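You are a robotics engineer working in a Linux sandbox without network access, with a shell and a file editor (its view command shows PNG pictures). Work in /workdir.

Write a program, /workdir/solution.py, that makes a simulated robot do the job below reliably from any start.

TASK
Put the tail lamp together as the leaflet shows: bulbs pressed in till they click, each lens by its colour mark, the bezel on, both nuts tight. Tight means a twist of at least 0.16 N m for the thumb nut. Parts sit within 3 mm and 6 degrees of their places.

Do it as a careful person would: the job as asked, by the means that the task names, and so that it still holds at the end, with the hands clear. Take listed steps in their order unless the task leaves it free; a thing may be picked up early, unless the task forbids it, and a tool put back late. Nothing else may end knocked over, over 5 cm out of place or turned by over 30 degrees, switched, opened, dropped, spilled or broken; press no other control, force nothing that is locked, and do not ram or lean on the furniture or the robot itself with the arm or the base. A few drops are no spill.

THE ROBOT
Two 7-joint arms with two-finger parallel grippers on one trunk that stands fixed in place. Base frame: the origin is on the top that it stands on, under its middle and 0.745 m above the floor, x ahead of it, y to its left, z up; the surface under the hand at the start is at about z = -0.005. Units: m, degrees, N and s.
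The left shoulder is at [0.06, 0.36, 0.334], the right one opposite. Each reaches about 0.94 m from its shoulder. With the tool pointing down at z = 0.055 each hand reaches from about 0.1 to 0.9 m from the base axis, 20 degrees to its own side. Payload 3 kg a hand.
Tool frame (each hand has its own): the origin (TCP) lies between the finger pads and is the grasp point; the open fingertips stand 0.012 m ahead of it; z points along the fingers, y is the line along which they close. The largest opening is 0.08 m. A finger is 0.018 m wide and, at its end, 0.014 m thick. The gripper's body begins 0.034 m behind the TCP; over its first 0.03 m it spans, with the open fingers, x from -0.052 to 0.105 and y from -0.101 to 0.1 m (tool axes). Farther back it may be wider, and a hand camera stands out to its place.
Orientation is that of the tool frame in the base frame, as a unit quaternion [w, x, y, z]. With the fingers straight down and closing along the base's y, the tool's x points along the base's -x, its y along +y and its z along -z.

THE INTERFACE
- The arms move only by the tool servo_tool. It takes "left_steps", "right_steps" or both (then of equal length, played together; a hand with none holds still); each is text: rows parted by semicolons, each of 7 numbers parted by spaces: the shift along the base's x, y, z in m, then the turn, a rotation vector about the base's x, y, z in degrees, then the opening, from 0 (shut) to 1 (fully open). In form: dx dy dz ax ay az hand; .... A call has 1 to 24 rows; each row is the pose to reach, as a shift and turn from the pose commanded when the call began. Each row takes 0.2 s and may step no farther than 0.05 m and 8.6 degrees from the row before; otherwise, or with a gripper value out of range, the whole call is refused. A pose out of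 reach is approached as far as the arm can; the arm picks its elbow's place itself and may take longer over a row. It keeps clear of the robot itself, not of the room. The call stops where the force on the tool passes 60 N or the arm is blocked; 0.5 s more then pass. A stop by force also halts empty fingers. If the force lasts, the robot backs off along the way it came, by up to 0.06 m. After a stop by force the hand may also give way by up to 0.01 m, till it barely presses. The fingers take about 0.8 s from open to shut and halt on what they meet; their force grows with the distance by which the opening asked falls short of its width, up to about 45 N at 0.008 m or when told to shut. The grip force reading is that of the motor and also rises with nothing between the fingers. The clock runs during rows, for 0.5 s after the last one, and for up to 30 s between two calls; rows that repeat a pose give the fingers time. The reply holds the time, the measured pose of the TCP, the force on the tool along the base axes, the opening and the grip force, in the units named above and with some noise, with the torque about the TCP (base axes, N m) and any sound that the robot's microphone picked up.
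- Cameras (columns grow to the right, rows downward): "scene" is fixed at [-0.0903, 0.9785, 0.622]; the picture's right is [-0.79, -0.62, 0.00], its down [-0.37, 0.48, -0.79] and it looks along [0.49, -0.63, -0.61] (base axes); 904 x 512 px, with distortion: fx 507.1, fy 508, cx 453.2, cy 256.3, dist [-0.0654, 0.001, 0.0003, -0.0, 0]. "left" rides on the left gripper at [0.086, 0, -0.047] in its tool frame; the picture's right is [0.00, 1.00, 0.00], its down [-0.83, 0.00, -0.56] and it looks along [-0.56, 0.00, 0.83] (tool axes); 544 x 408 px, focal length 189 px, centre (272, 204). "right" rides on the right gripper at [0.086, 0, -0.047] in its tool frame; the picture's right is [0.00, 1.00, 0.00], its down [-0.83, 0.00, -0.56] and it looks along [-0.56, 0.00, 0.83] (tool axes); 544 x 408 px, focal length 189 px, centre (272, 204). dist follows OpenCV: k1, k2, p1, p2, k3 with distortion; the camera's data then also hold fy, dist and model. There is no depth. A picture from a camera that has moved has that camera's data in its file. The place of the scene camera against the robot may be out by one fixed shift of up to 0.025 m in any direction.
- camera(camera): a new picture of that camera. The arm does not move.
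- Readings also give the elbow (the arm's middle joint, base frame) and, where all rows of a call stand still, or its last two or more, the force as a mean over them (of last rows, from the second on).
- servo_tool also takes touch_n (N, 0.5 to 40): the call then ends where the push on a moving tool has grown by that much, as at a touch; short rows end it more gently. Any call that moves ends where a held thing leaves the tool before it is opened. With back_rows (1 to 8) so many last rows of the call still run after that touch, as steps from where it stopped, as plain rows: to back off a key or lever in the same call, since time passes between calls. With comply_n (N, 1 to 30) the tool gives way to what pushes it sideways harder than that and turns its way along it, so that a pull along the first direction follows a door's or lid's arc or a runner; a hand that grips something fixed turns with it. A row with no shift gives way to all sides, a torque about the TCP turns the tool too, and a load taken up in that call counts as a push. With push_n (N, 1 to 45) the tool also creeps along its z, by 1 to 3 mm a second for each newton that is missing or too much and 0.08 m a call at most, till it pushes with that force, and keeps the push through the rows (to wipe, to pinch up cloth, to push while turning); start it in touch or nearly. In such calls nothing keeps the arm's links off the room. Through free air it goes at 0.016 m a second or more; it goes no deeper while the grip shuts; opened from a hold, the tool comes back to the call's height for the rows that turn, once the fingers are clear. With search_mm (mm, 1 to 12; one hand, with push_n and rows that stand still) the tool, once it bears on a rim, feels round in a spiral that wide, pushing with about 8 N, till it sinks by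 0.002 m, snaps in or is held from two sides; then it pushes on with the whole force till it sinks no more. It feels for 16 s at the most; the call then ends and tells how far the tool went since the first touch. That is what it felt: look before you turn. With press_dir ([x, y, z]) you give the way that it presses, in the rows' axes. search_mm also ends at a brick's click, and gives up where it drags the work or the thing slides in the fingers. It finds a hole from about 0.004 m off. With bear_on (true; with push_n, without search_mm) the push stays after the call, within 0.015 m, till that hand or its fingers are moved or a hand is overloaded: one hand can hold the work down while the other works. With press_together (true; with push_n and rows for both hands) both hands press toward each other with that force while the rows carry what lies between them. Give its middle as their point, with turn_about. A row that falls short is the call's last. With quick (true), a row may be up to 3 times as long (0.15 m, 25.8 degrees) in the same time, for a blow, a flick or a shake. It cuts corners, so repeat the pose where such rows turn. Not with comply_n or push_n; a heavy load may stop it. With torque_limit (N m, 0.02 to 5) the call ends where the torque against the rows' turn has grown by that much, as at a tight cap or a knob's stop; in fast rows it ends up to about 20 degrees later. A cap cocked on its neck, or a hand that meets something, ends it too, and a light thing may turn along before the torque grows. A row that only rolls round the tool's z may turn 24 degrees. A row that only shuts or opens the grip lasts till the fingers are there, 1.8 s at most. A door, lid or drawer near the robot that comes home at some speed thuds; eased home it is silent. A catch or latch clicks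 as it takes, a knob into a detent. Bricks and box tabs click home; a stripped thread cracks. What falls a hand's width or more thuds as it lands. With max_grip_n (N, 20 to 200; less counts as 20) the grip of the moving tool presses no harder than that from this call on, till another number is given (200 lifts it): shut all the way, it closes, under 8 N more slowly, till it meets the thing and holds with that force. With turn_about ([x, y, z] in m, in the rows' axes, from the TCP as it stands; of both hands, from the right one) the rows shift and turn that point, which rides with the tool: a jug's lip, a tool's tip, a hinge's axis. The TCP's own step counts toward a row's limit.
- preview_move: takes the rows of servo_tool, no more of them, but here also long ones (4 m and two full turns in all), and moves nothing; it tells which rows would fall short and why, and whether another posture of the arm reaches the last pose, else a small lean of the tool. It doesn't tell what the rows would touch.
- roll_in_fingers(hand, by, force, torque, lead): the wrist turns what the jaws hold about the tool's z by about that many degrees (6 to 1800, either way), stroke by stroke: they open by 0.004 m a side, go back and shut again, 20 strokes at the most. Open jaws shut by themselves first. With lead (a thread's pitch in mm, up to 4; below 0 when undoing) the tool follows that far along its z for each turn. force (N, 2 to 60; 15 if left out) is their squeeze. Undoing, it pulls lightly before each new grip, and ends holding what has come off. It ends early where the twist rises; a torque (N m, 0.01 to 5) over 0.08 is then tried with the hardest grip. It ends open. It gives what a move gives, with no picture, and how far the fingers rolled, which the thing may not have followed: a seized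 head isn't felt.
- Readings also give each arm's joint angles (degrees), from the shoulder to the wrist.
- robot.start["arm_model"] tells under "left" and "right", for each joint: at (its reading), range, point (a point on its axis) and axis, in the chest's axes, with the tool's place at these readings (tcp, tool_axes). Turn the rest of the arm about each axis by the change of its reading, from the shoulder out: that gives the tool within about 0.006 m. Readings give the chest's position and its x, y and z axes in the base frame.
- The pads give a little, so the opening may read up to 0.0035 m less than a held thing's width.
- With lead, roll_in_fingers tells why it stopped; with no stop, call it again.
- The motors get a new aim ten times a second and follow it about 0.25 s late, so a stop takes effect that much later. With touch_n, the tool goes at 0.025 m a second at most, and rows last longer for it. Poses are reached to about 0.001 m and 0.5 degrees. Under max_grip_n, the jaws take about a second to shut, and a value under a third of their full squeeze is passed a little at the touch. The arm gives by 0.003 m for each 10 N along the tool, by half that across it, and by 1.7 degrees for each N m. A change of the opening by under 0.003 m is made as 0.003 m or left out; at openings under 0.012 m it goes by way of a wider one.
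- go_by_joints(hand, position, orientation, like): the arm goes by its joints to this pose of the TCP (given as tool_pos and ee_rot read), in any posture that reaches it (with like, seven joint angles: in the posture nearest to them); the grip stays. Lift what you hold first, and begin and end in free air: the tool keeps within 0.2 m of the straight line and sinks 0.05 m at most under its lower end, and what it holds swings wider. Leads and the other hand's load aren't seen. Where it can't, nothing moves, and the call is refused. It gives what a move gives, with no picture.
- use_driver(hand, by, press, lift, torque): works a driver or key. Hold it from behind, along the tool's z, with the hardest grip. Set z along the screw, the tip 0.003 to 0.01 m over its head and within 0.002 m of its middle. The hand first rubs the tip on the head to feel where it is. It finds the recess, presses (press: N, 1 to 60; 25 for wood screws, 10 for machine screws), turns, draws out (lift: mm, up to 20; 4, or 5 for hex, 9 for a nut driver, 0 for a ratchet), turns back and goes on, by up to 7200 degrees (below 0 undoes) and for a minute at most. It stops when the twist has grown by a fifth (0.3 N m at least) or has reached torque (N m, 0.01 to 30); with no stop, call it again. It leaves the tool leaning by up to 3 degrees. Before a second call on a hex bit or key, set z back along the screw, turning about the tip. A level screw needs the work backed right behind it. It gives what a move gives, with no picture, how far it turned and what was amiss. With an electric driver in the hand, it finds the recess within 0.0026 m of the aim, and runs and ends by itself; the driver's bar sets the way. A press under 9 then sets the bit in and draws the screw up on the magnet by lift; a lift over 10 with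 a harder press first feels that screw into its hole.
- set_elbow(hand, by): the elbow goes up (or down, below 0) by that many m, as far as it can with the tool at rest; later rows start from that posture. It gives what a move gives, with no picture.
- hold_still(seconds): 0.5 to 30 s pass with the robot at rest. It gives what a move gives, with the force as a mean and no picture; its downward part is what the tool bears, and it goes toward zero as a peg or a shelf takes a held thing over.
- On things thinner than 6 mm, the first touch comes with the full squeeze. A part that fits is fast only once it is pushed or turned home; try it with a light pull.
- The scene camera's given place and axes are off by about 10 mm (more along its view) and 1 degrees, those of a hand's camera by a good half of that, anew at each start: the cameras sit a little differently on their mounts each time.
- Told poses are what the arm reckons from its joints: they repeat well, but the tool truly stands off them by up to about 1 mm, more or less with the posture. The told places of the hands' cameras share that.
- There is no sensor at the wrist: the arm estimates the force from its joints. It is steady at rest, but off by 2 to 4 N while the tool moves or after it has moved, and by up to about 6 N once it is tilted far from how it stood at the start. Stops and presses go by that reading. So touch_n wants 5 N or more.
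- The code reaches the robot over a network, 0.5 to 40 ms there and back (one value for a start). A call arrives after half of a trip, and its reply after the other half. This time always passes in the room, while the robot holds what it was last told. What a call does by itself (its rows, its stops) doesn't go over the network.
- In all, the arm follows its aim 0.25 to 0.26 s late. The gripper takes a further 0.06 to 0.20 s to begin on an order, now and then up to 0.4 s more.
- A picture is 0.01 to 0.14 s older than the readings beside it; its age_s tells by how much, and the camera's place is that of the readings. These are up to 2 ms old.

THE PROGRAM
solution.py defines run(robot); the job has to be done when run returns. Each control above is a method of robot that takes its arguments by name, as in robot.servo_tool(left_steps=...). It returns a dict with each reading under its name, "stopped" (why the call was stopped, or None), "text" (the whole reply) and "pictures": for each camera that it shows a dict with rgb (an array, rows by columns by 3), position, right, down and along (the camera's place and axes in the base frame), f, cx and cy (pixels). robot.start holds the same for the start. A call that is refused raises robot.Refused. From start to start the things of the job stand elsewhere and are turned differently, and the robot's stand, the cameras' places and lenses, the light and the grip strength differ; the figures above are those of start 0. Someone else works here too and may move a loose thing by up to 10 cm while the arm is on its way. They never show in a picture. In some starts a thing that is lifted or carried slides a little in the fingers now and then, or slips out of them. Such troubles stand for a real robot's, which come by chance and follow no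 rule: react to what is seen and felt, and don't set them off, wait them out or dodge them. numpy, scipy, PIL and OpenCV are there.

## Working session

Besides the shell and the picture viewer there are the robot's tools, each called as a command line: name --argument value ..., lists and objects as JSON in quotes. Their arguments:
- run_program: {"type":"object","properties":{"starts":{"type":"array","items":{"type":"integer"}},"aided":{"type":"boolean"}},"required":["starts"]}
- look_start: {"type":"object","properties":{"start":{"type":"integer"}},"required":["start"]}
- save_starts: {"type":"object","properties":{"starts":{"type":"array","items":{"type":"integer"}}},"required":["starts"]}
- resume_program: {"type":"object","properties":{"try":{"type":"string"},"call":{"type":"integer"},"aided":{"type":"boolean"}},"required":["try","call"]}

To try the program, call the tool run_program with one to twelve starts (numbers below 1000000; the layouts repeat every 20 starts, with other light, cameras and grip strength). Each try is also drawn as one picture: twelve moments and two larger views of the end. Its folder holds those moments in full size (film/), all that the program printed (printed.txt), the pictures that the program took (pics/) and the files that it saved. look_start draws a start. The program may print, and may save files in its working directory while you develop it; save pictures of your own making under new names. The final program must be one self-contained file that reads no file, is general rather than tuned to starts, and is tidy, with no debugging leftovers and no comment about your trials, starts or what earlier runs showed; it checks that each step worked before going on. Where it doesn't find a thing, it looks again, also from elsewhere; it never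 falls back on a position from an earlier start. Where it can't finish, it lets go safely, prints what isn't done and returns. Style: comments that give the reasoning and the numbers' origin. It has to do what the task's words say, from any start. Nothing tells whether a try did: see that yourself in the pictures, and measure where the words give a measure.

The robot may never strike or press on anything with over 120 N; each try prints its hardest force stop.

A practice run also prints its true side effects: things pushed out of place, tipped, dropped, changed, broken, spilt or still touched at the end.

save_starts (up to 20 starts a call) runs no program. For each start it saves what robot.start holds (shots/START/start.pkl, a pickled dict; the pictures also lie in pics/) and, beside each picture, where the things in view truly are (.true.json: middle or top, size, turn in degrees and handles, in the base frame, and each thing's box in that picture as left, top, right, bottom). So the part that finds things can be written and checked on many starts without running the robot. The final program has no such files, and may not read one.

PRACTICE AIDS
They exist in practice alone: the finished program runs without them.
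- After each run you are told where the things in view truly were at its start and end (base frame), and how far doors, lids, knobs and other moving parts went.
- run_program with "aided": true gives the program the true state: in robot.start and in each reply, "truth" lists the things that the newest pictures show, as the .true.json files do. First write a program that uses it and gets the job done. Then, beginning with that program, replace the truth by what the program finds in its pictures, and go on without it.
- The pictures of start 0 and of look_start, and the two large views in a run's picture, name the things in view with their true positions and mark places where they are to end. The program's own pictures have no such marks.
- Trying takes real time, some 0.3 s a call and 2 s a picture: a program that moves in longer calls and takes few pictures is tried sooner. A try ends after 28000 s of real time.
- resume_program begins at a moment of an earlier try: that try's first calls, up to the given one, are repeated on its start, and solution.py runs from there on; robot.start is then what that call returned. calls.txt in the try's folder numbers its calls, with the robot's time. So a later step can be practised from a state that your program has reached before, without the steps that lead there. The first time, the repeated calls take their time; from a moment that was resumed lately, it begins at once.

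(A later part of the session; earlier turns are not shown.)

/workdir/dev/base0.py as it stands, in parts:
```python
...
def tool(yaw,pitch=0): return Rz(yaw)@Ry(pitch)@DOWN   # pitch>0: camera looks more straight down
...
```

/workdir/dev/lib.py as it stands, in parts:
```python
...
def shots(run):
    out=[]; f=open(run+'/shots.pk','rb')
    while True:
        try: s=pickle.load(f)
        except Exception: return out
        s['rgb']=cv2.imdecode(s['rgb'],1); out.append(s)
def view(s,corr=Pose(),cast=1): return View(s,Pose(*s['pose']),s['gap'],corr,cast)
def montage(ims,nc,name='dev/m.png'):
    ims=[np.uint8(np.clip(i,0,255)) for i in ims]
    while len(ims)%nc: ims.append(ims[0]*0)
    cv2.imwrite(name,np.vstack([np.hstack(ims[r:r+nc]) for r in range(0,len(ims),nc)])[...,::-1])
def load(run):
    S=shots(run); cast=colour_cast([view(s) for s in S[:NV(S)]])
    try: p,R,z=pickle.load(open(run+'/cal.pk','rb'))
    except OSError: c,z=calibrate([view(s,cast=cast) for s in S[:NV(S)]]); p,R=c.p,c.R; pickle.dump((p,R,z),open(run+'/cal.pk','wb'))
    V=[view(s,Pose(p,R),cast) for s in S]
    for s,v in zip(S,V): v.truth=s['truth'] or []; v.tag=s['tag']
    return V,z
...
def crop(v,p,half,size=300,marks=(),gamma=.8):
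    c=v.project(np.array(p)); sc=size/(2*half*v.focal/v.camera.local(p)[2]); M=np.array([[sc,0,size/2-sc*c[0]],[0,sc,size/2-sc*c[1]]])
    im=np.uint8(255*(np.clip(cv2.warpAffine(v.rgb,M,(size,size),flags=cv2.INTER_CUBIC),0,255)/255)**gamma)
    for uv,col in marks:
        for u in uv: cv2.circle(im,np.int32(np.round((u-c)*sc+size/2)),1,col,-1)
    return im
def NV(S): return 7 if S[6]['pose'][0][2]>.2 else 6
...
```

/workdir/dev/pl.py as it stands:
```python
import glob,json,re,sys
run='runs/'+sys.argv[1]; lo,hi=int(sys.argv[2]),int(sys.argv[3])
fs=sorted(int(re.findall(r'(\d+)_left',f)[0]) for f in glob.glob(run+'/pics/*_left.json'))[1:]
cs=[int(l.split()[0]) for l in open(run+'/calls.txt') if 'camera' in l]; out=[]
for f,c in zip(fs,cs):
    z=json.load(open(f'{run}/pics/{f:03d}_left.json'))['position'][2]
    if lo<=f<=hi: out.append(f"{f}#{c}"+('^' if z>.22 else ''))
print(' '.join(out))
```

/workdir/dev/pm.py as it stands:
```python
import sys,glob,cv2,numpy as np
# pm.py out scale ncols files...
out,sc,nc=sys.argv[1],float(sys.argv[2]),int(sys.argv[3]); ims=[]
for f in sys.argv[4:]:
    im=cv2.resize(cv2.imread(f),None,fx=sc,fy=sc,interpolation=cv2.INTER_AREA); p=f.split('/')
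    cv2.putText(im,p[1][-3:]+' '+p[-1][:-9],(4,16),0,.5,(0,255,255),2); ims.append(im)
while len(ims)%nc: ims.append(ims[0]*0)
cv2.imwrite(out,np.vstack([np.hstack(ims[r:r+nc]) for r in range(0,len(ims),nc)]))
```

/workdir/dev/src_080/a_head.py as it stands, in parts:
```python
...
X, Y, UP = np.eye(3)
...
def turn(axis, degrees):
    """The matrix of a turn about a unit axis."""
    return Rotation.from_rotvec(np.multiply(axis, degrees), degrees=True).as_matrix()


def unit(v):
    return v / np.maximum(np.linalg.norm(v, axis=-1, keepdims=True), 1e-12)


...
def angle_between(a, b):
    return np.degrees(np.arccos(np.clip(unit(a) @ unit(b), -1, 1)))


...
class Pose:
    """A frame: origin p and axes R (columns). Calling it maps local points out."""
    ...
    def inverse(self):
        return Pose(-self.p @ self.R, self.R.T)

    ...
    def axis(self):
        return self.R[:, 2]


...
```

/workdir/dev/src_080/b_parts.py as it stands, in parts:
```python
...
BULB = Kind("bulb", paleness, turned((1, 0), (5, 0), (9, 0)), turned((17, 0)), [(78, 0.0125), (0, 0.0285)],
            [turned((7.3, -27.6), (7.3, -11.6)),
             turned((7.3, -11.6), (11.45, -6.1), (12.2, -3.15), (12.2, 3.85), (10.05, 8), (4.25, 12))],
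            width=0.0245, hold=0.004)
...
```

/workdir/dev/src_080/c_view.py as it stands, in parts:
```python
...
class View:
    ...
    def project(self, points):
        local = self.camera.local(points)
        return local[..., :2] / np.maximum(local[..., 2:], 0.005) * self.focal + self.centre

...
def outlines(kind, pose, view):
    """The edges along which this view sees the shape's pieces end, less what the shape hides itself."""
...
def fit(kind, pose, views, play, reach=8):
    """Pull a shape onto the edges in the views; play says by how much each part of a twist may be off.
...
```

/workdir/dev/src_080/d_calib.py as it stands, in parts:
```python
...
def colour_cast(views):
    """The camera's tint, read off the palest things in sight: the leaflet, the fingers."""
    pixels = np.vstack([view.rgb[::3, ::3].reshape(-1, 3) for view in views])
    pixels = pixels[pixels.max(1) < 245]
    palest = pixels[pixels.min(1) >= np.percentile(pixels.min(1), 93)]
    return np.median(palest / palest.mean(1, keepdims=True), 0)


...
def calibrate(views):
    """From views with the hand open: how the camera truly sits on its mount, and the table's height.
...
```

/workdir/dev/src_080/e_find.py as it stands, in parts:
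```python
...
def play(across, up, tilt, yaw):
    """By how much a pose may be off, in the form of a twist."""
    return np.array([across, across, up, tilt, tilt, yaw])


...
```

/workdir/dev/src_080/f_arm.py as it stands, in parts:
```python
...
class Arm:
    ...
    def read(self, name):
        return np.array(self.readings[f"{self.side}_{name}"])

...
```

View /workdir/dev/m.png

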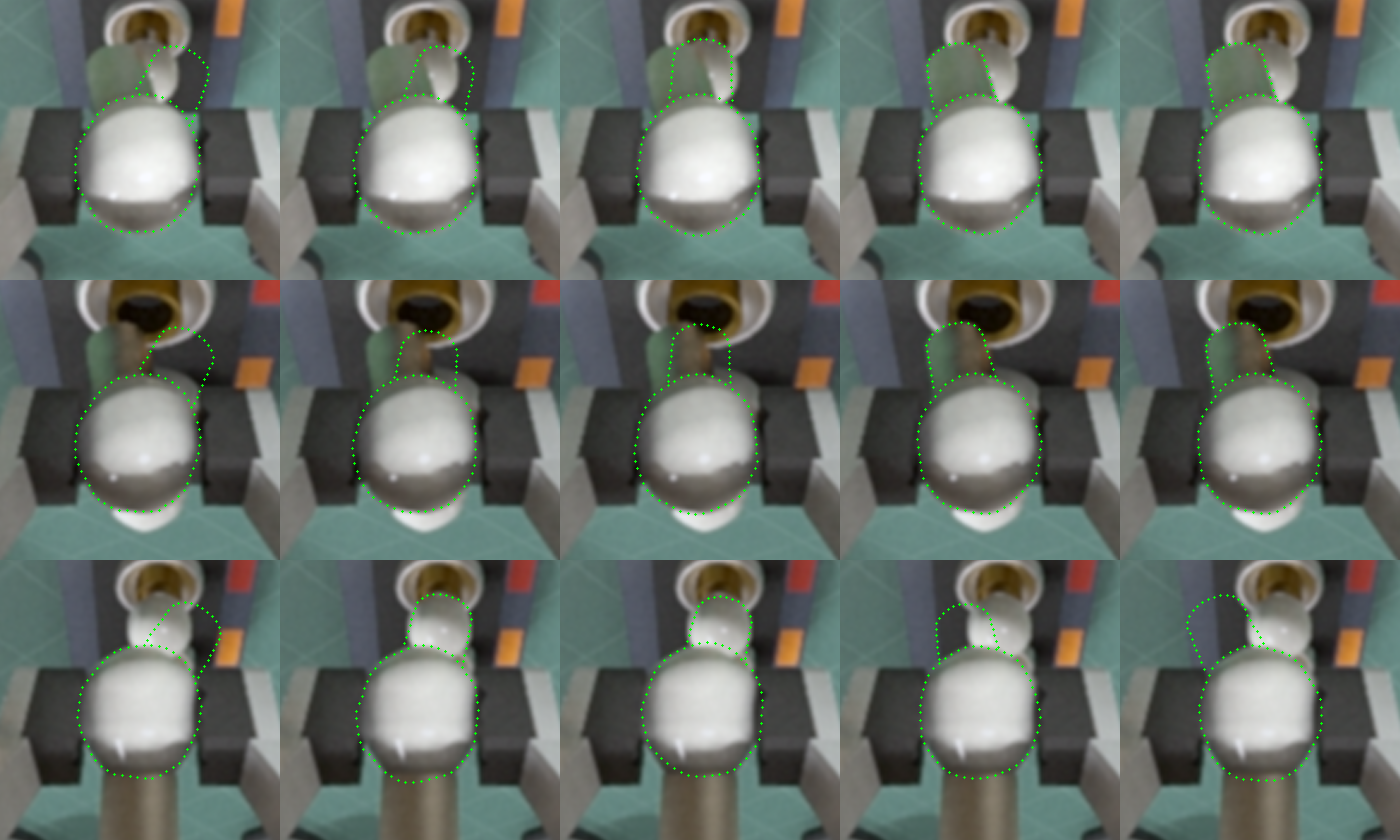

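```bash
cd /workdir && ls -d runs/*/shots.pk | wc -l; ls -d runs/*/shots.pk | sed 's/runs.//; s/.shots.pk//' | tr '\n' ' '; echo; cat > dev/t11.py <<'EOF'
import glob,re,collections
C=collections.Counter()
for f in sorted(glob.glob('runs/*/log.txt')):
    if int(f[5:8])<45: continue
    kind=None; seq=[]
    for l in list(open(f))+['== end']:
        if l.startswith('=='):
            if kind and seq: C[kind,' '.join(seq)]+=1
            kind=l.split()[-1]; seq=[]
        if l.startswith('  short'): seq.append(l.split()[1])
        if l.startswith('Setback'): seq.append('['+l[9:-2]+']') if seq else 0
for k,v in sorted(C.items()): print(v,k)
EOF
python dev/t11.py | cut -c1-220; cat runs/081_start350/printed.txt; python dev/pl.py 081_start350 300 900 | fold -w 200
```

```text
159
013_start0 013_start1 014_start100 014_start101 014_start102 014_start103 014_start104 014_start105 014_start106 014_start107 014_start108 014_start109 015_start5 016_start5 017_start5 021_start0 021_start1 021_start2 021_start3 024_start0 024_start1 024_start2 024_start3 025_start10 025_start4 025_start6 025_start7 025_start8 025_start9 026_start7 027_start7 028_start7 029_start9 030_start10 030_start11 030_start12 030_start13 030_start5 030_start7 031_start12 032_start5 033_start12 034_start12 035_start12 036_start12 037_start12 038_start12 039_start12 040_start11 040_start12 040_start14 040_start15 040_start16 040_start17 040_start18 040_start19 041_start18 042_start12 043_start12 044_start200 044_start201 044_start202 044_start203 044_start204 044_start212 044_start216 044_start218 045_start212 046_start205 046_start207 047_start203 047_start204 047_start206 047_start208 047_start209 047_start210 047_start211 047_start212 048_start210 049_start210 050_start210 051_start209 051_start210 051_start211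 051_start213 051_start214 051_start215 051_start217 051_start219 052_start207 052_start209 052_start210 052_start211 052_start213 052_start215 052_start217 052_start219 053_start209 054_start209 055_start211 056_start300 056_start301 056_start302 056_start303 056_start304 056_start305 056_start306 056_start307 056_start308 056_start309 057_start309 058_start309 059_start303 060_start304 061_start303 062_start304 063_start309 064_start309 065_start401 065_start409 065_start411 065_start413 065_start417 065_start419 066_start413 067_start411 068_start419 069_start413 070_start409 070_start410 070_start413 070_start417 071_start310 071_start311 071_start312 071_start313 071_start314 071_start315 071_start316 071_start317 071_start318 071_start329 072_start311 072_start312 072_start314 072_start319 072_start320 072_start321 073_start309 073_start318 073_start319 073_start404 074_start309 074_start318 074_start319 076_start325 076_start328 076_start332 076_start334 
1 ('bezel', '0 0 6')
44 ('bezel', '0 6')
1 ('bezel', '0 6 12 search')
2 ('bezel', '0 6 12 search 12 0 6')
1 ('bezel', '0 6 12 search 12 0 6 12 search 12 0 6')
1 ('bezel', '0 6 12 search 12 0 6 12 search 12 0 6 12 search 12 [the bezel did not find its seat]')
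3 ('bezel', '0.031 0.018 6')
25 ('bezel', '0.031 [the bezel has shifted in the fingers]')
5 ('bezel', '6')
1 ('bezel', '6 12 [the bezel did not find its seat] [the left arm was stopped on its way]')
173 ('bulb', '6')
23 ('bulb', '6 12')
1 ('bulb', '6 12 search')
190 ('lens', '6')
5 ('lens', '6 12')
103 ('nut', '6')
2 ('nut', '6 12')
2 ('nut', '6 12 search')
1 ('nut', '6 [the left hand was held up on its way]')
1 ('nut', '6 [the nut did not come tight]')
1 ('nut', '6 [the thumb nut is not seen on its seat]')
Setback: the bulb had to be moved into the open.
Setback: the bulb had to be moved into the open.
Setback: the bulb had to be moved into the open.
Setback: the left arm was stopped on its way.
Setback: the fingers missed the orange lens.
Setback: the fingers missed the orange lens.
Setback: the fingers missed the orange lens.
Setback: the fingers missed the orange lens.
Setback: the fingers missed the orange lens.
Setback: the fingers missed the orange lens.
Setback: the orange lens had toppled.
Setback: the orange lens had toppled.
The tail lamp is assembled.
301#265^ 305#268^ 308#271^ 313#275 319#281 330#291^ 346#306 349#309 368#327 374#333 379#338 391#349^ 394#352^ 397#355^ 400#358^ 403#361^ 406#364^ 409#367^ 415#372 420#377 430#387^ 433#390^ 437#393^ 44
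0#396^ 443#399^ 446#402^ 449#405^ 455#410 460#415 470#425^ 473#428^ 476#431^ 479#434^ 483#437^ 486#440^ 489#443^ 494#448 499#453 510#463^ 513#466^ 516#469^ 519#472^ 522#475^ 525#478^ 528#481^ 534#486 
539#491 549#501^ 552#504^ 555#507^ 558#510^ 561#513^ 565#516^ 568#519^ 573#524 578#529 589#539^ 592#542^ 595#545^ 598#548^ 601#551^ 604#554^ 607#557^ 612#562 618#567 628#577^ 631#580^ 634#583^ 637#586
^ 640#589^ 643#592^ 646#595^ 652#600 657#605 675#623^ 679#626^ 682#629^ 685#632^ 688#635^ 691#638^ 694#641^ 699#646 704#651 721#667^ 724#670^ 727#673^ 730#676^ 733#679^ 736#682^ 739#685^ 745#690 750#6
95 759#704 762#707 769#714 775#720 780#725 790#734 793#737 800#744 806#750 811#755 820#764 823#767 830#774 837#780 843#786 852#795 855#798 862#805 873#815 879#821 885#827
```

```bash
cd /workdir && R=runs/081_start350/pics; sed -n 338,347p runs/081_start350/calls.txt; python dev/pm.py dev/m.png 0.8 3 $R/374_left.png $R/379_left.png $R/397_left.png $R/415_left.png $R/420_left.png $R/460_left.png $R/499_left.png $R/578_left.png $R/657_left.png
```

```text
338 525.5 s camera
339 526.2 s servo_tool
340 529.7 s servo_tool
341 531.0 s servo_tool
342 532.5 s servo_tool
343 533.5 s servo_tool
344 534.8 s go_by_joints
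345 536.3 s hold_still
346 537.0 s servo_tool
347 539.6 s go_by_joints
```

View /workdir/dev/m.png

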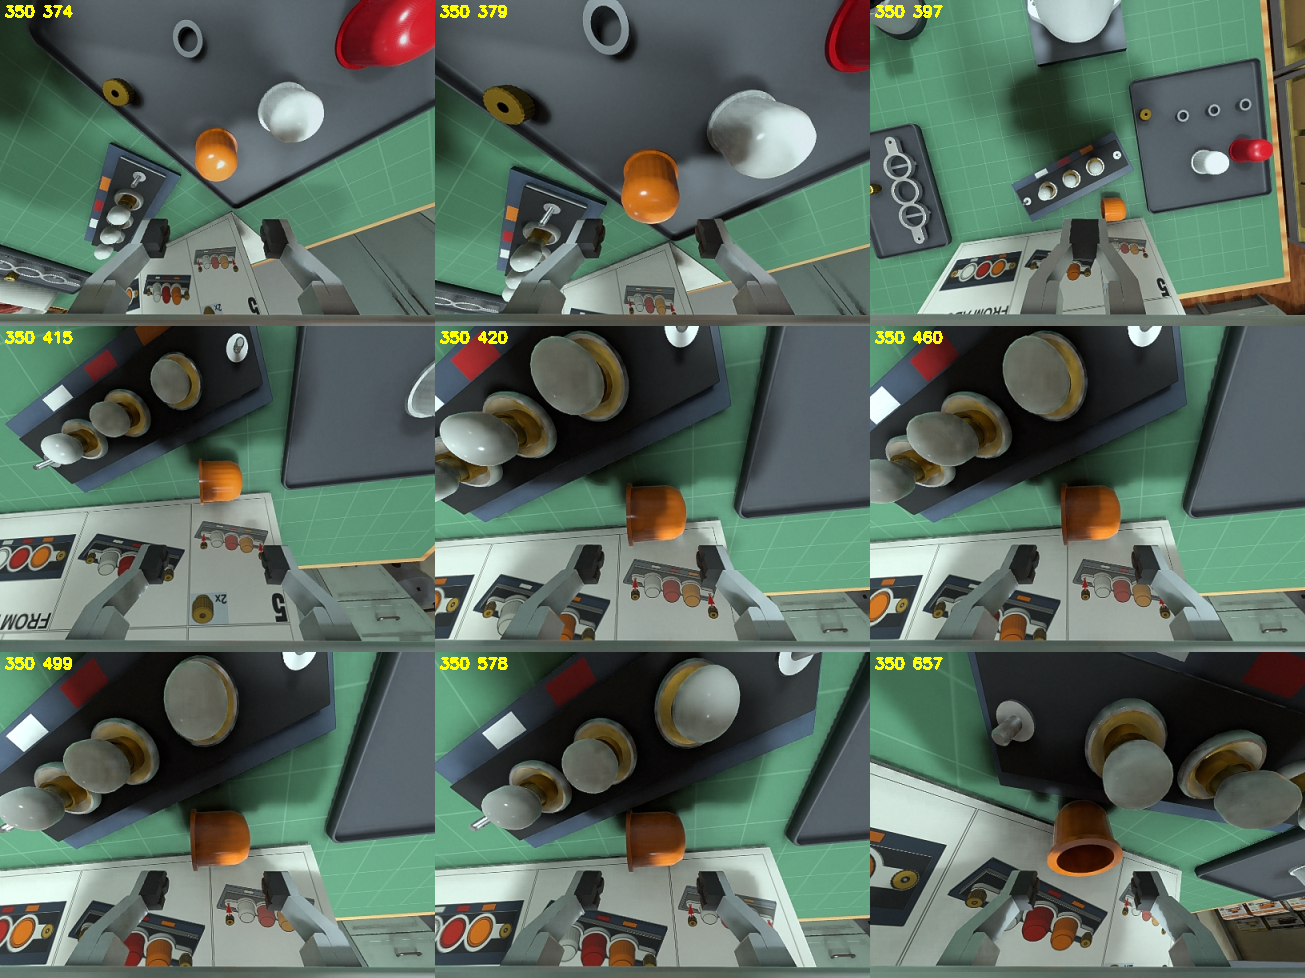

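```bash
cd /workdir && cat > dev/t11.py <<'EOF'
import glob,re,collections
for f in sorted(glob.glob('runs/*/log.txt')):
    if int(f[5:8])<25: continue
    kind=None; L=list(open(f))
    for i,l in enumerate(L):
        if l.startswith('=='): kind=l.split()[-1]
        if l.startswith('  short search') and kind=='bulb':
            print(f); print(''.join(x[:330].rstrip()+'\n' for x in L[i-16:i+2] if not x.startswith('#') or 'search' in x))
EOF
python dev/t11.py | head -70
cat > dev/t12.py <<'EOF'
exec(open('dev/lib.py').read())
import re,os
out=[]
for f in sorted(glob.glob('runs/*/log.txt')):
    run=f[:-8]
    if int(f[5:8])<44 or not os.path.exists(run+'/shots.pk'): continue
    kind=None; todo=[]
    for l in open(f):
        if l.startswith('=='): kind=l.split()[-1]
        m=re.match(r'#\d+ shot (\d+)',l)
        if m: k=int(m[1])
        if l.startswith('  held') and kind=='bulb': todo.append((k,[float(x) for x in re.findall(r'-?\d+\.\d*',l)]))
    if not todo: continue
    try:
        S=shots(run)
        if S[0]['pose'][0][2]<.2 or S[0]['gap']<.07: continue
        cast=colour_cast([view(s) for s in S[:NV(S)]])
        try: p,R,z=pickle.load(open(run+'/cal.pk','rb'))
        except OSError: c,z=calibrate([view(s,cast=cast) for s in S[:NV(S)]]); p,R=c.p,c.R; pickle.dump((p,R,z),open(run+'/cal.pk','wb'))
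    except Exception as e: print(run,e); continue
    for k,vals in todo:
        s=dict(S[k]); s['rgb']=cv2.imencode('.png',s['rgb'])[1]; out.append((run,k,vals,s,p,R,cast))
pickle.dump(out,open('dev/heldbulbs.pk','wb')); print(len(out))
EOF
time python dev/t12.py
```

```text
runs/072_start312/log.txt
  held 0.63 [ 0.9 -0.1  6.3] [-8.3 -1.1]
  body 0.86 [-0.1  0.2 -0.1 -0.  -0.   0.1]
  held 0.7 [1.2 0.4 8.7] [-7.6  0.7]
  body 0.77 [-0.   0.2 -0.   0.  -0.  -0. ]
  short 6 13.3 off [-2.3  0.2]
  short 12 13.2 off [-2.1  0.3]
#282 t421.4 servo l left_s=8x[0 0 0 0 0 0 0] push_n=10 search=5 -> [0.248 0.1166 0.0541] F[2.6 -0.4 2.9] Tz0.23 g0.0234/25.6 q[34 25 33 144 131 -25 -26] stopped in row 8 (left hand): it sank and bears again, or is the left tool went since the first touch: [-0.0014, -0.0014, -0.0106] head pan, tilt: [25.1, 63.9]
  short search 2.8 off [1.3 0.2]

645
real	1m27.218s
user	1m56.951s
sys	0m3.167s
```

```bash
cd /workdir && cat > dev/t13.py <<'EOF'
exec(open('dev/lib.py').read())
D=pickle.load(open('dev/heldbulbs.pk','rb')); slack=play(.001,.002,6,1); ims=[]; res=[]
for run,k,vals,s,p,R,cast in D:
    s['rgb']=cv2.imdecode(s['rgb'],1); v=view(s,Pose(p,R),cast)
    a=np.radians(vals[4:6]); a=np.r_[a,-np.sqrt(max(1-a@a,0))]; y=unit(Y-a*a[1]); h=Pose(np.array(vals[1:4])/1e3,np.c_[np.cross(y,a),y,a])
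    p0,s0=fit(BULB,v.tool*h,[v],slack)
    al=[fit(BULB,v.tool*Pose(h.p,turn(Y,sw)@h.R@turn(X,le)),[v],slack) for sw in (0,-25,25,-50,50,-75,75) for le in (0,-12,12,-24,24)]
    al=[(q,t) for q,t in al if angle_between(q.axis,p0.axis)>7]
    p1,s1=max(al,key=lambda f:f[1]); res.append((vals[0],s0,s1,abs(a[0])>.6))
    if s1>vals[0]+.03:
        print(run[5:],k,vals[0],round(s0,2),round(s1,2),vals[4:],np.degrees((v.tool.inverse()*p1).axis[:2]).round(1))
        ims.append(crop(v,v.tool([0,0,.005]),.033,200,[(v.project(q(outlines(BULB,q,v)[::2,:3])),c) for q,c in ((p0,(0,255,0)),(p1,(255,0,0)))]))
res=np.array(res); 
for ly in (0,1):
    r=res[res[:,3]==ly]; print(len(r),np.percentile(r[:,0],(0,1,5,25,50)),np.percentile(r[:,2],(50,75,95,99,100)))
montage(ims[:42],7)
EOF
time python dev/t13.py
```

```text
044_start201 11 0.7 0.77 0.78 [55.5, 4.9] [38.8 27.1]
044_start202 39 0.74 0.76 0.79 [56.6, -1.0] [47.6 -1.1]
044_start203 22 0.66 0.71 0.73 [56.1, 0.7] [40.9 23.9]
044_start203 23 0.8 0.81 0.83 [-0.2, 0.1] [52.7 11.7]
044_start203 28 0.69 0.69 0.8 [52.3, 20.7] [32.8 41.1]
044_start203 29 0.84 0.86 0.9 [-0.9, -4.4] [54.9 -4.4]
044_start212 10 0.86 0.86 0.9 [-1.4, -7.1] [42.   4.9]
044_start216 8 0.65 0.75 0.95 [56.5, -5.3] [48.   6.5]
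044_start216 14 0.81 0.8 0.9 [55.8, -0.2] [ 40.1 -23.5]
044_start216 28 0.75 0.75 0.93 [56.8, 0.1] [47.  11.4]
044_start218 25 0.82 0.85 0.87 [54.2, -14.6] [ 50.1 -25.8]
044_start218 39 0.83 0.84 0.86 [55.8, 0.4] [ 43.1 -11.1]
047_start203 9 0.82 0.84 0.87 [1.1, -0.9] [50.8 22.2]
047_start203 22 0.65 0.67 0.72 [55.8, -0.6] [41.5 -3.7]
047_start203 28 0.63 0.71 0.75 [51.7, 20.1] [55.3 10.1]
047_start206 8 0.71 0.77 0.8 [54.2, 13.8] [55.8  2. ]
047_start206 14 0.84 0.85 0.88 [53.1, -18.1] [45.6 -7.4]
047_start209 25 0.66 0.67 0.73 [-12.6, -1.1] [ 49.4 -13.5]
047_start209 38 0.88 0.89 0.91 [56.0, -0.1] [41.3 23. ]
047_start209 39 0.62 0.63 0.69 [-10.0, 2.2] [34.1  2.9]
047_start210 19 0.75 0.78 0.8 [55.7, -0.3] [45.2  0.3]
047_start210 33 0.77 0.8 0.87 [55.8, 0.5] [44.4 13.4]
047_start210 47 0.77 0.86 0.85 [55.9, 0.5] [55.  12.4]
047_start211 8 0.73 0.72 0.79 [56.4, -0.4] [ 41.8 -23.4]
047_start211 9 0.72 0.71 0.77 [-2.7, -0.3] [ 52.2 -12.1]
047_start211 10 0.73 0.77 0.8 [0.5, -0.7] [ 54.8 -12.9]
047_start211 22 0.64 0.68 0.78 [56.2, -1.1] [ 29.5 -13.3]
047_start211 45 0.81 0.84 0.9 [0.3, -0.5] [44.8 11.5]
047_start212 8 0.79 0.85 0.85 [52.9, -18.9] [54.8 -7.4]
051_start209 11 0.71 0.73 0.75 [-0.2, 0.7] [43.1  1. ]
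051_start210 20 0.72 0.72 0.78 [-1.5, 0.1] [50.1 23.5]
051_start210 33 0.75 0.73 0.8 [56.1, -0.2] [55.2 12. ]
051_start210 47 0.81 0.81 0.87 [55.7, 0.1] [46.5 -0.1]
051_start211 8 0.71 0.71 0.91 [55.9, -0.2] [42.4 23.4]
051_start211 9 0.72 0.72 0.84 [-5.4, 0.5] [ 51.7 -11.4]
051_start211 10 0.7 0.7 0.88 [0.5, -0.6] [42.7 11.7]
051_start211 22 0.65 0.65 0.76 [56.3, -0.3] [ 41.3 -23.6]
051_start211 44 0.76 0.8 0.81 [51.8, -21.8] [ 39.1 -33.3]
051_start211 45 0.64 0.84 0.86 [0.4, -5.8] [ 51.  -17.3]
051_start213 17 0.65 0.72 0.84 [55.6, -0.0] [41.6 23.7]
051_start213 31 0.56 0.77 0.72 [56.0, 0.1] [45.4 -0.3]
051_start214 8 0.77 0.76 0.82 [-0.9, 0.3] [42.  0.]
051_start215 12 0.83 0.84 0.87 [0.1, -0.3] [54.3 11.6]
051_start215 18 0.82 0.82 0.86 [-1.4, 1.4] [39.7 -9.6]
051_start215 33 0.81 0.82 0.84 [0.1, 1.2] [54.4 13.2]
051_start217 18 0.83 0.84 0.87 [-0.6, -0.7] [42.1 -0.7]
051_start217 31 0.91 0.95 0.95 [56.0, 0.3] [ 44.9 -12.1]
052_start207 48 0.82 0.82 0.87 [56.1, -0.3] [41.7 22.1]
052_start209 50 0.89 0.89 0.92 [55.9, -0.2] [42.  22.8]
052_start209 51 0.59 0.61 0.7 [-8.8, 1.9] [ 52.4 -10.1]
052_start210 51 0.77 0.78 0.83 [56.0, -0.1] [43. 12.]
052_start211 9 0.62 0.65 0.75 [56.4, -0.3] [30.6  9.3]
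052_start211 24 0.62 0.61 0.74 [56.2, -0.0] [ 30.  -14.2]
052_start211 39 0.62 0.64 0.77 [56.1, -0.4] [45.1 11.1]
052_start213 12 0.63 0.49 0.76 [56.1, 3.6] [44.7 -1.3]
052_start215 13 0.85 0.86 0.88 [0.0, 0.1] [54.  11.9]
052_start215 18 0.89 0.9 0.94 [56.0, 0.0] [ 44.4 -12.6]
052_start217 18 0.82 0.8 0.88 [56.0, -0.1] [45.4 12.1]
052_start219 29 0.74 0.74 0.87 [56.4, 0.0] [42.1 23.2]
056_start300 12 0.81 0.81 0.87 [56.1, -0.1] [41.4 23.9]
056_start300 41 0.8 0.79 0.84 [56.1, -0.7] [41.6 23.7]
056_start301 12 0.74 0.77 0.93 [55.7, 9.6] [55.9 -2.1]
056_start301 18 0.83 0.79 0.89 [55.3, -9.4] [43.3 14.9]
056_start302 12 0.74 0.78 0.91 [49.2, 27.4] [53.8 16.3]
056_start304 30 0.78 0.78 0.83 [55.4, -9.0] [55.7  2.8]
056_start305 14 0.84 0.87 0.94 [52.6, 19.3] [48.1 30.3]
056_start305 30 0.69 0.7 0.79 [-0.1, -0.1] [50.  22.9]
056_start306 39 0.85 0.86 0.89 [1.1, -0.1] [ 53.9 -11.8]
056_start307 20 0.75 0.77 0.88 [-1.0, 0.7] [53.9 12.4]
056_start308 12 0.76 0.79 0.82 [54.1, -14.3] [46.2 -2.6]
056_start308 13 0.81 0.81 0.86 [-0.4, 0.9] [40.  -9.6]
056_start308 18 0.67 0.7 0.77 [53.9, -14.3] [ 43.8 -35.7]
065_start401 12 0.81 0.89 0.9 [55.3, 9.4] [55.8 -2.4]
065_start401 13 0.86 0.86 0.91 [0.1, -2.4] [40.4  7.6]
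065_start401 18 0.82 0.84 0.88 [55.6, -0.8] [ 39.7 -23.7]
065_start401 33 0.9 0.95 0.97 [55.9, 0.1] [ 44.2 -12. ]
065_start411 9 0.76 0.78 0.8 [56.2, -1.4] [46.5 -1.2]
065_start411 39 0.7 0.7 0.81 [54.9, -9.2] [43.2 14.2]
065_start413 50 0.85 0.85 0.88 [56.2, -0.2] [44.9 11.8]
071_start310 37 0.81 0.8 0.86 [0.3, 0.4] [53.9 12.4]
071_start311 25 0.67 0.9 0.86 [-4.9, -0.8] [39.4 -0.6]
071_start312 9 0.72 0.8 0.81 [53.1, -19.7] [ 40.8 -40. ]
071_start312 31 0.8 0.81 0.84 [-3.3, 0.2] [42.8  0.8]
071_start314 29 0.72 0.71 0.77 [49.9, 27.2] [34.5 45.3]
071_start316 15 0.62 0.63 0.72 [55.9, 0.8] [40.6 24.3]
071_start317 19 0.72 0.73 0.83 [0.8, -1.9] [55.9 -2. ]
071_start317 33 0.93 0.92 0.97 [56.0, -0.2] [45.  12.1]
071_start318 12 0.72 0.81 0.81 [55.1, -9.9] [55.8  2.1]
071_start318 19 0.91 0.92 0.95 [-0.7, -6.9] [41.5 -6.1]
072_start311 10 0.57 0.68 0.82 [-9.7, -0.4] [ 50.5 -12.2]
072_start312 9 0.75 0.84 0.85 [52.6, -19.2] [55.  -7.6]
072_start312 15 0.87 0.9 0.92 [56.0, -0.6] [41.9 22.3]
072_start312 31 0.63 0.73 0.84 [-8.3, -1.1] [38.  10.5]
072_start312 32 0.7 0.87 0.79 [-7.6, 0.7] [ 21.6 -20.2]
072_start314 29 0.69 0.73 0.8 [48.9, 27.4] [33.6 45.4]
072_start319 14 0.69 0.85 0.83 [56.6, -0.7] [ 46.3 -12.5]
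072_start320 41 0.74 0.76 0.82 [55.5, 0.3] [ 42.2 -11.9]
072_start321 18 0.88 0.97 0.91 [55.6, -0.3] [43.6 11.7]
072_start321 33 0.87 0.88 0.92 [55.8, 0.1] [ 43.5 -12.2]
073_start319 14 0.83 0.84 0.86 [55.9, -0.1] [46.4 -0.1]
073_start404 24 0.59 0.59 0.63 [56.1, -0.1] [45.6 -4.7]
073_start404 30 0.66 0.67 0.69 [56.0, 1.3] [ 24.6 -22.5]
074_start309 26 0.62 0.66 0.73 [56.2, 0.1] [45.3 11.8]
074_start309 41 0.61 0.61 0.72 [56.0, -0.2] [45.5 12.8]
074_start318 12 0.77 0.83 0.8 [54.9, -9.4] [ 52.1 -21. ]
074_start318 19 0.89 0.89 0.93 [-0.7, -4.8] [41.5 -4.1]
074_start319 15 0.77 0.81 0.84 [1.6, -0.4] [41.6 -0.5]
074_start319 29 0.76 0.78 0.8 [55.6, 0.4] [40.9 23.7]
076_start325 23 0.72 0.75 0.82 [56.0, 0.4] [55.  12.3]
076_start328 24 0.76 0.8 0.81 [49.5, -27.2] [ 43.  -37.2]
076_start332 30 0.86 0.86 0.9 [55.8, 0.2] [ 54.9 -11.6]
076_start334 14 0.88 0.91 0.91 [54.1, 14.9] [50.2 26. ]
076_start334 29 0.91 0.92 0.97 [55.0, 0.3] [53.6 11.9]
442 [0.57  0.648 0.741 0.83  0.87 ] [0.785 0.829 0.88  0.913 0.947]
203 [0.56  0.6   0.631 0.76  0.83 ] [0.86  0.912 0.958 0.972 0.974]
real	1m40.243s
user	1m39.887s
sys	0m0.324s
```

View /workdir/dev/m.png

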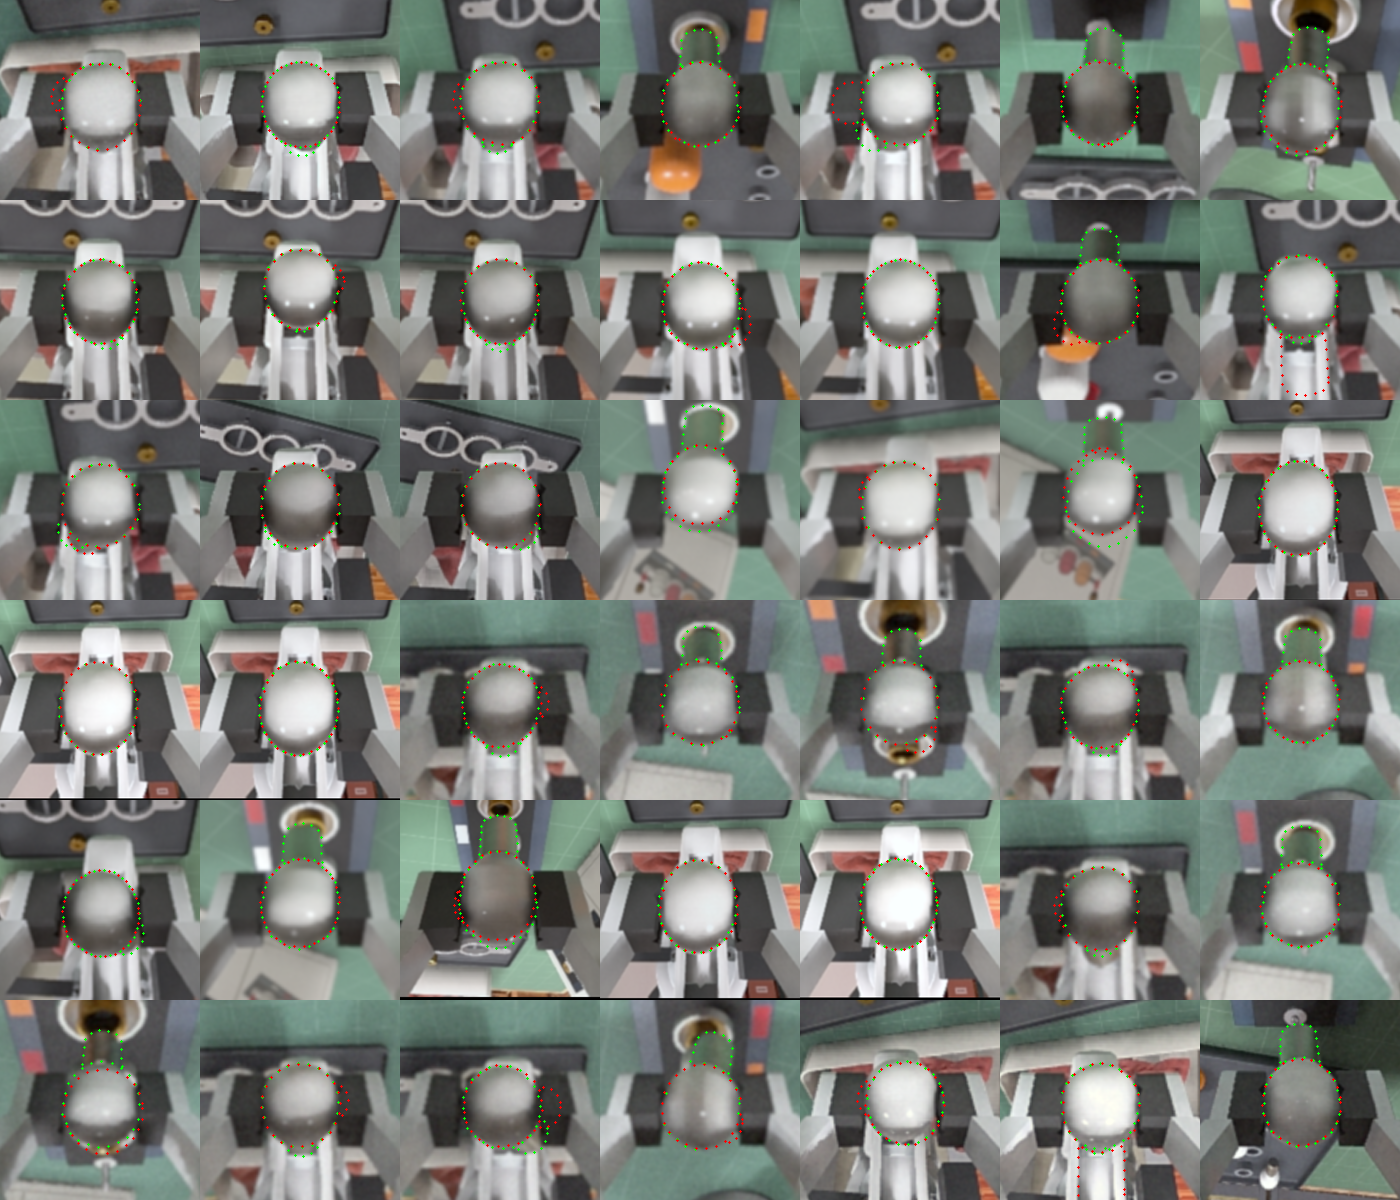

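```bash
cd /workdir && cat > dev/t13.py <<'EOF'
exec(open('dev/lib.py').read())
D=pickle.load(open('dev/heldbulbs.pk','rb')); slack=play(.001,.002,6,1); ims=[]; res=[]; last=None
for run,k,vals,s,p,R,cast in D:
    if abs(vals[4])>35: last=None; continue
    s['rgb']=cv2.imdecode(s['rgb'],1); v=view(s,Pose(p,R),cast)
    h=last[2] if last and last[:2]==(run,k-1) else Pose(BULB.hold * UP, turn(Y, 180))
    al=[fit(BULB,v.tool*h*Pose(R=turn(X,le)),[v],slack) for le in (0,-8,8,-16,16)]
    p0,s0=al[0]; p1,s1=max(al,key=lambda f:f[1]); p2,s2=fit(BULB,p1,[v],slack)
    if s2>s1: p1,s1=p2,s2
    last=(run,k,v.tool.inverse()*p1); ax=np.degrees(last[2].axis[:2])
    res.append((vals[0],s0,s1,*(ax-vals[4:6]),*ax))
    if np.linalg.norm(ax-vals[4:6])>4 or s1<.65:
        print(len(ims),run[5:],k,vals[0],round(s0,2),round(s1,2),vals[1:],(last[2].p*1e3).round(1),ax.round(1))
        ims.append(crop(v,v.tool([0,0,.008]),.028,230,[(v.project(q(outlines(BULB,q,v)[::2,:3])),c) for q,c in ((p1,(255,0,0)),)]))
res=np.array(res); print(np.percentile(res,(0,1,5,25,50,75,95,99,100),axis=0).T.round(2))
montage(ims[:24],6)
EOF
time python dev/t13.py
```

```text
0 047_start209 25 0.66 0.35 0.35 [1.3, -0.3, 8.4, -12.6, -1.1] [0.4 0.1 4.2] [-8.   1.2]
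1 047_start209 26 0.76 0.36 0.59 [1.8, 0.4, 8.6, -12.2, 0.4] [2.5 0.4 8.4] [-9.7  9.9]
2 047_start209 39 0.62 0.61 0.85 [-0.3, 1.0, 4.9, -10.0, 2.2] [0.9 0.2 7.6] [0.9 0.7]
3 051_start211 45 0.64 0.64 0.84 [-0.3, 0.5, 3.0, 0.4, -5.8] [-0.2  0.3  2.9] [  0.1 -10.2]
4 052_start209 51 0.59 0.59 0.6 [-0.1, 0.7, 4.9, -8.8, 1.9] [0.  0.9 4.7] [-9.2  2.6]
5 071_start311 25 0.67 0.67 0.9 [1.3, -0.1, 7.5, -4.9, -0.8] [0.6 0.2 8.7] [ 1.1 -0.2]
6 072_start312 31 0.63 0.63 0.73 [0.9, -0.1, 6.3, -8.3, -1.1] [1.1 0.3 8.4] [-14.6  -0.3]
7 072_start312 32 0.7 0.66 0.87 [1.2, 0.4, 8.7, -7.6, 0.7] [0.7 0.3 8.8] [-2.2  0.7]
8 076_start332 16 0.74 0.74 0.74 [-0.1, 0.7, 4.5, -6.0, -0.6] [0.  0.6 4.4] [-0.5 -0.3]
[[  0.57   0.65   0.74   0.83   0.87   0.9    0.93   0.95   0.95]
 [  0.35   0.6    0.74   0.83   0.87   0.9    0.93   0.95   0.95]
 [  0.35   0.7    0.76   0.84   0.87   0.9    0.93   0.95   0.96]
 [ -6.34  -1.14  -0.47  -0.07   0.01   0.17   0.64   3.76  10.94]
 [ -4.43  -0.89  -0.36  -0.1   -0.01   0.08   0.34   0.96   9.48]
 [-14.64  -7.09  -2.68  -0.87  -0.28   0.24   1.14   1.79   2.63]
 [-12.36  -8.42  -5.24  -0.5    0.08   0.81   4.28   7.61   9.88]]
real	0m15.239s
user	0m15.045s
sys	0m0.352s
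```

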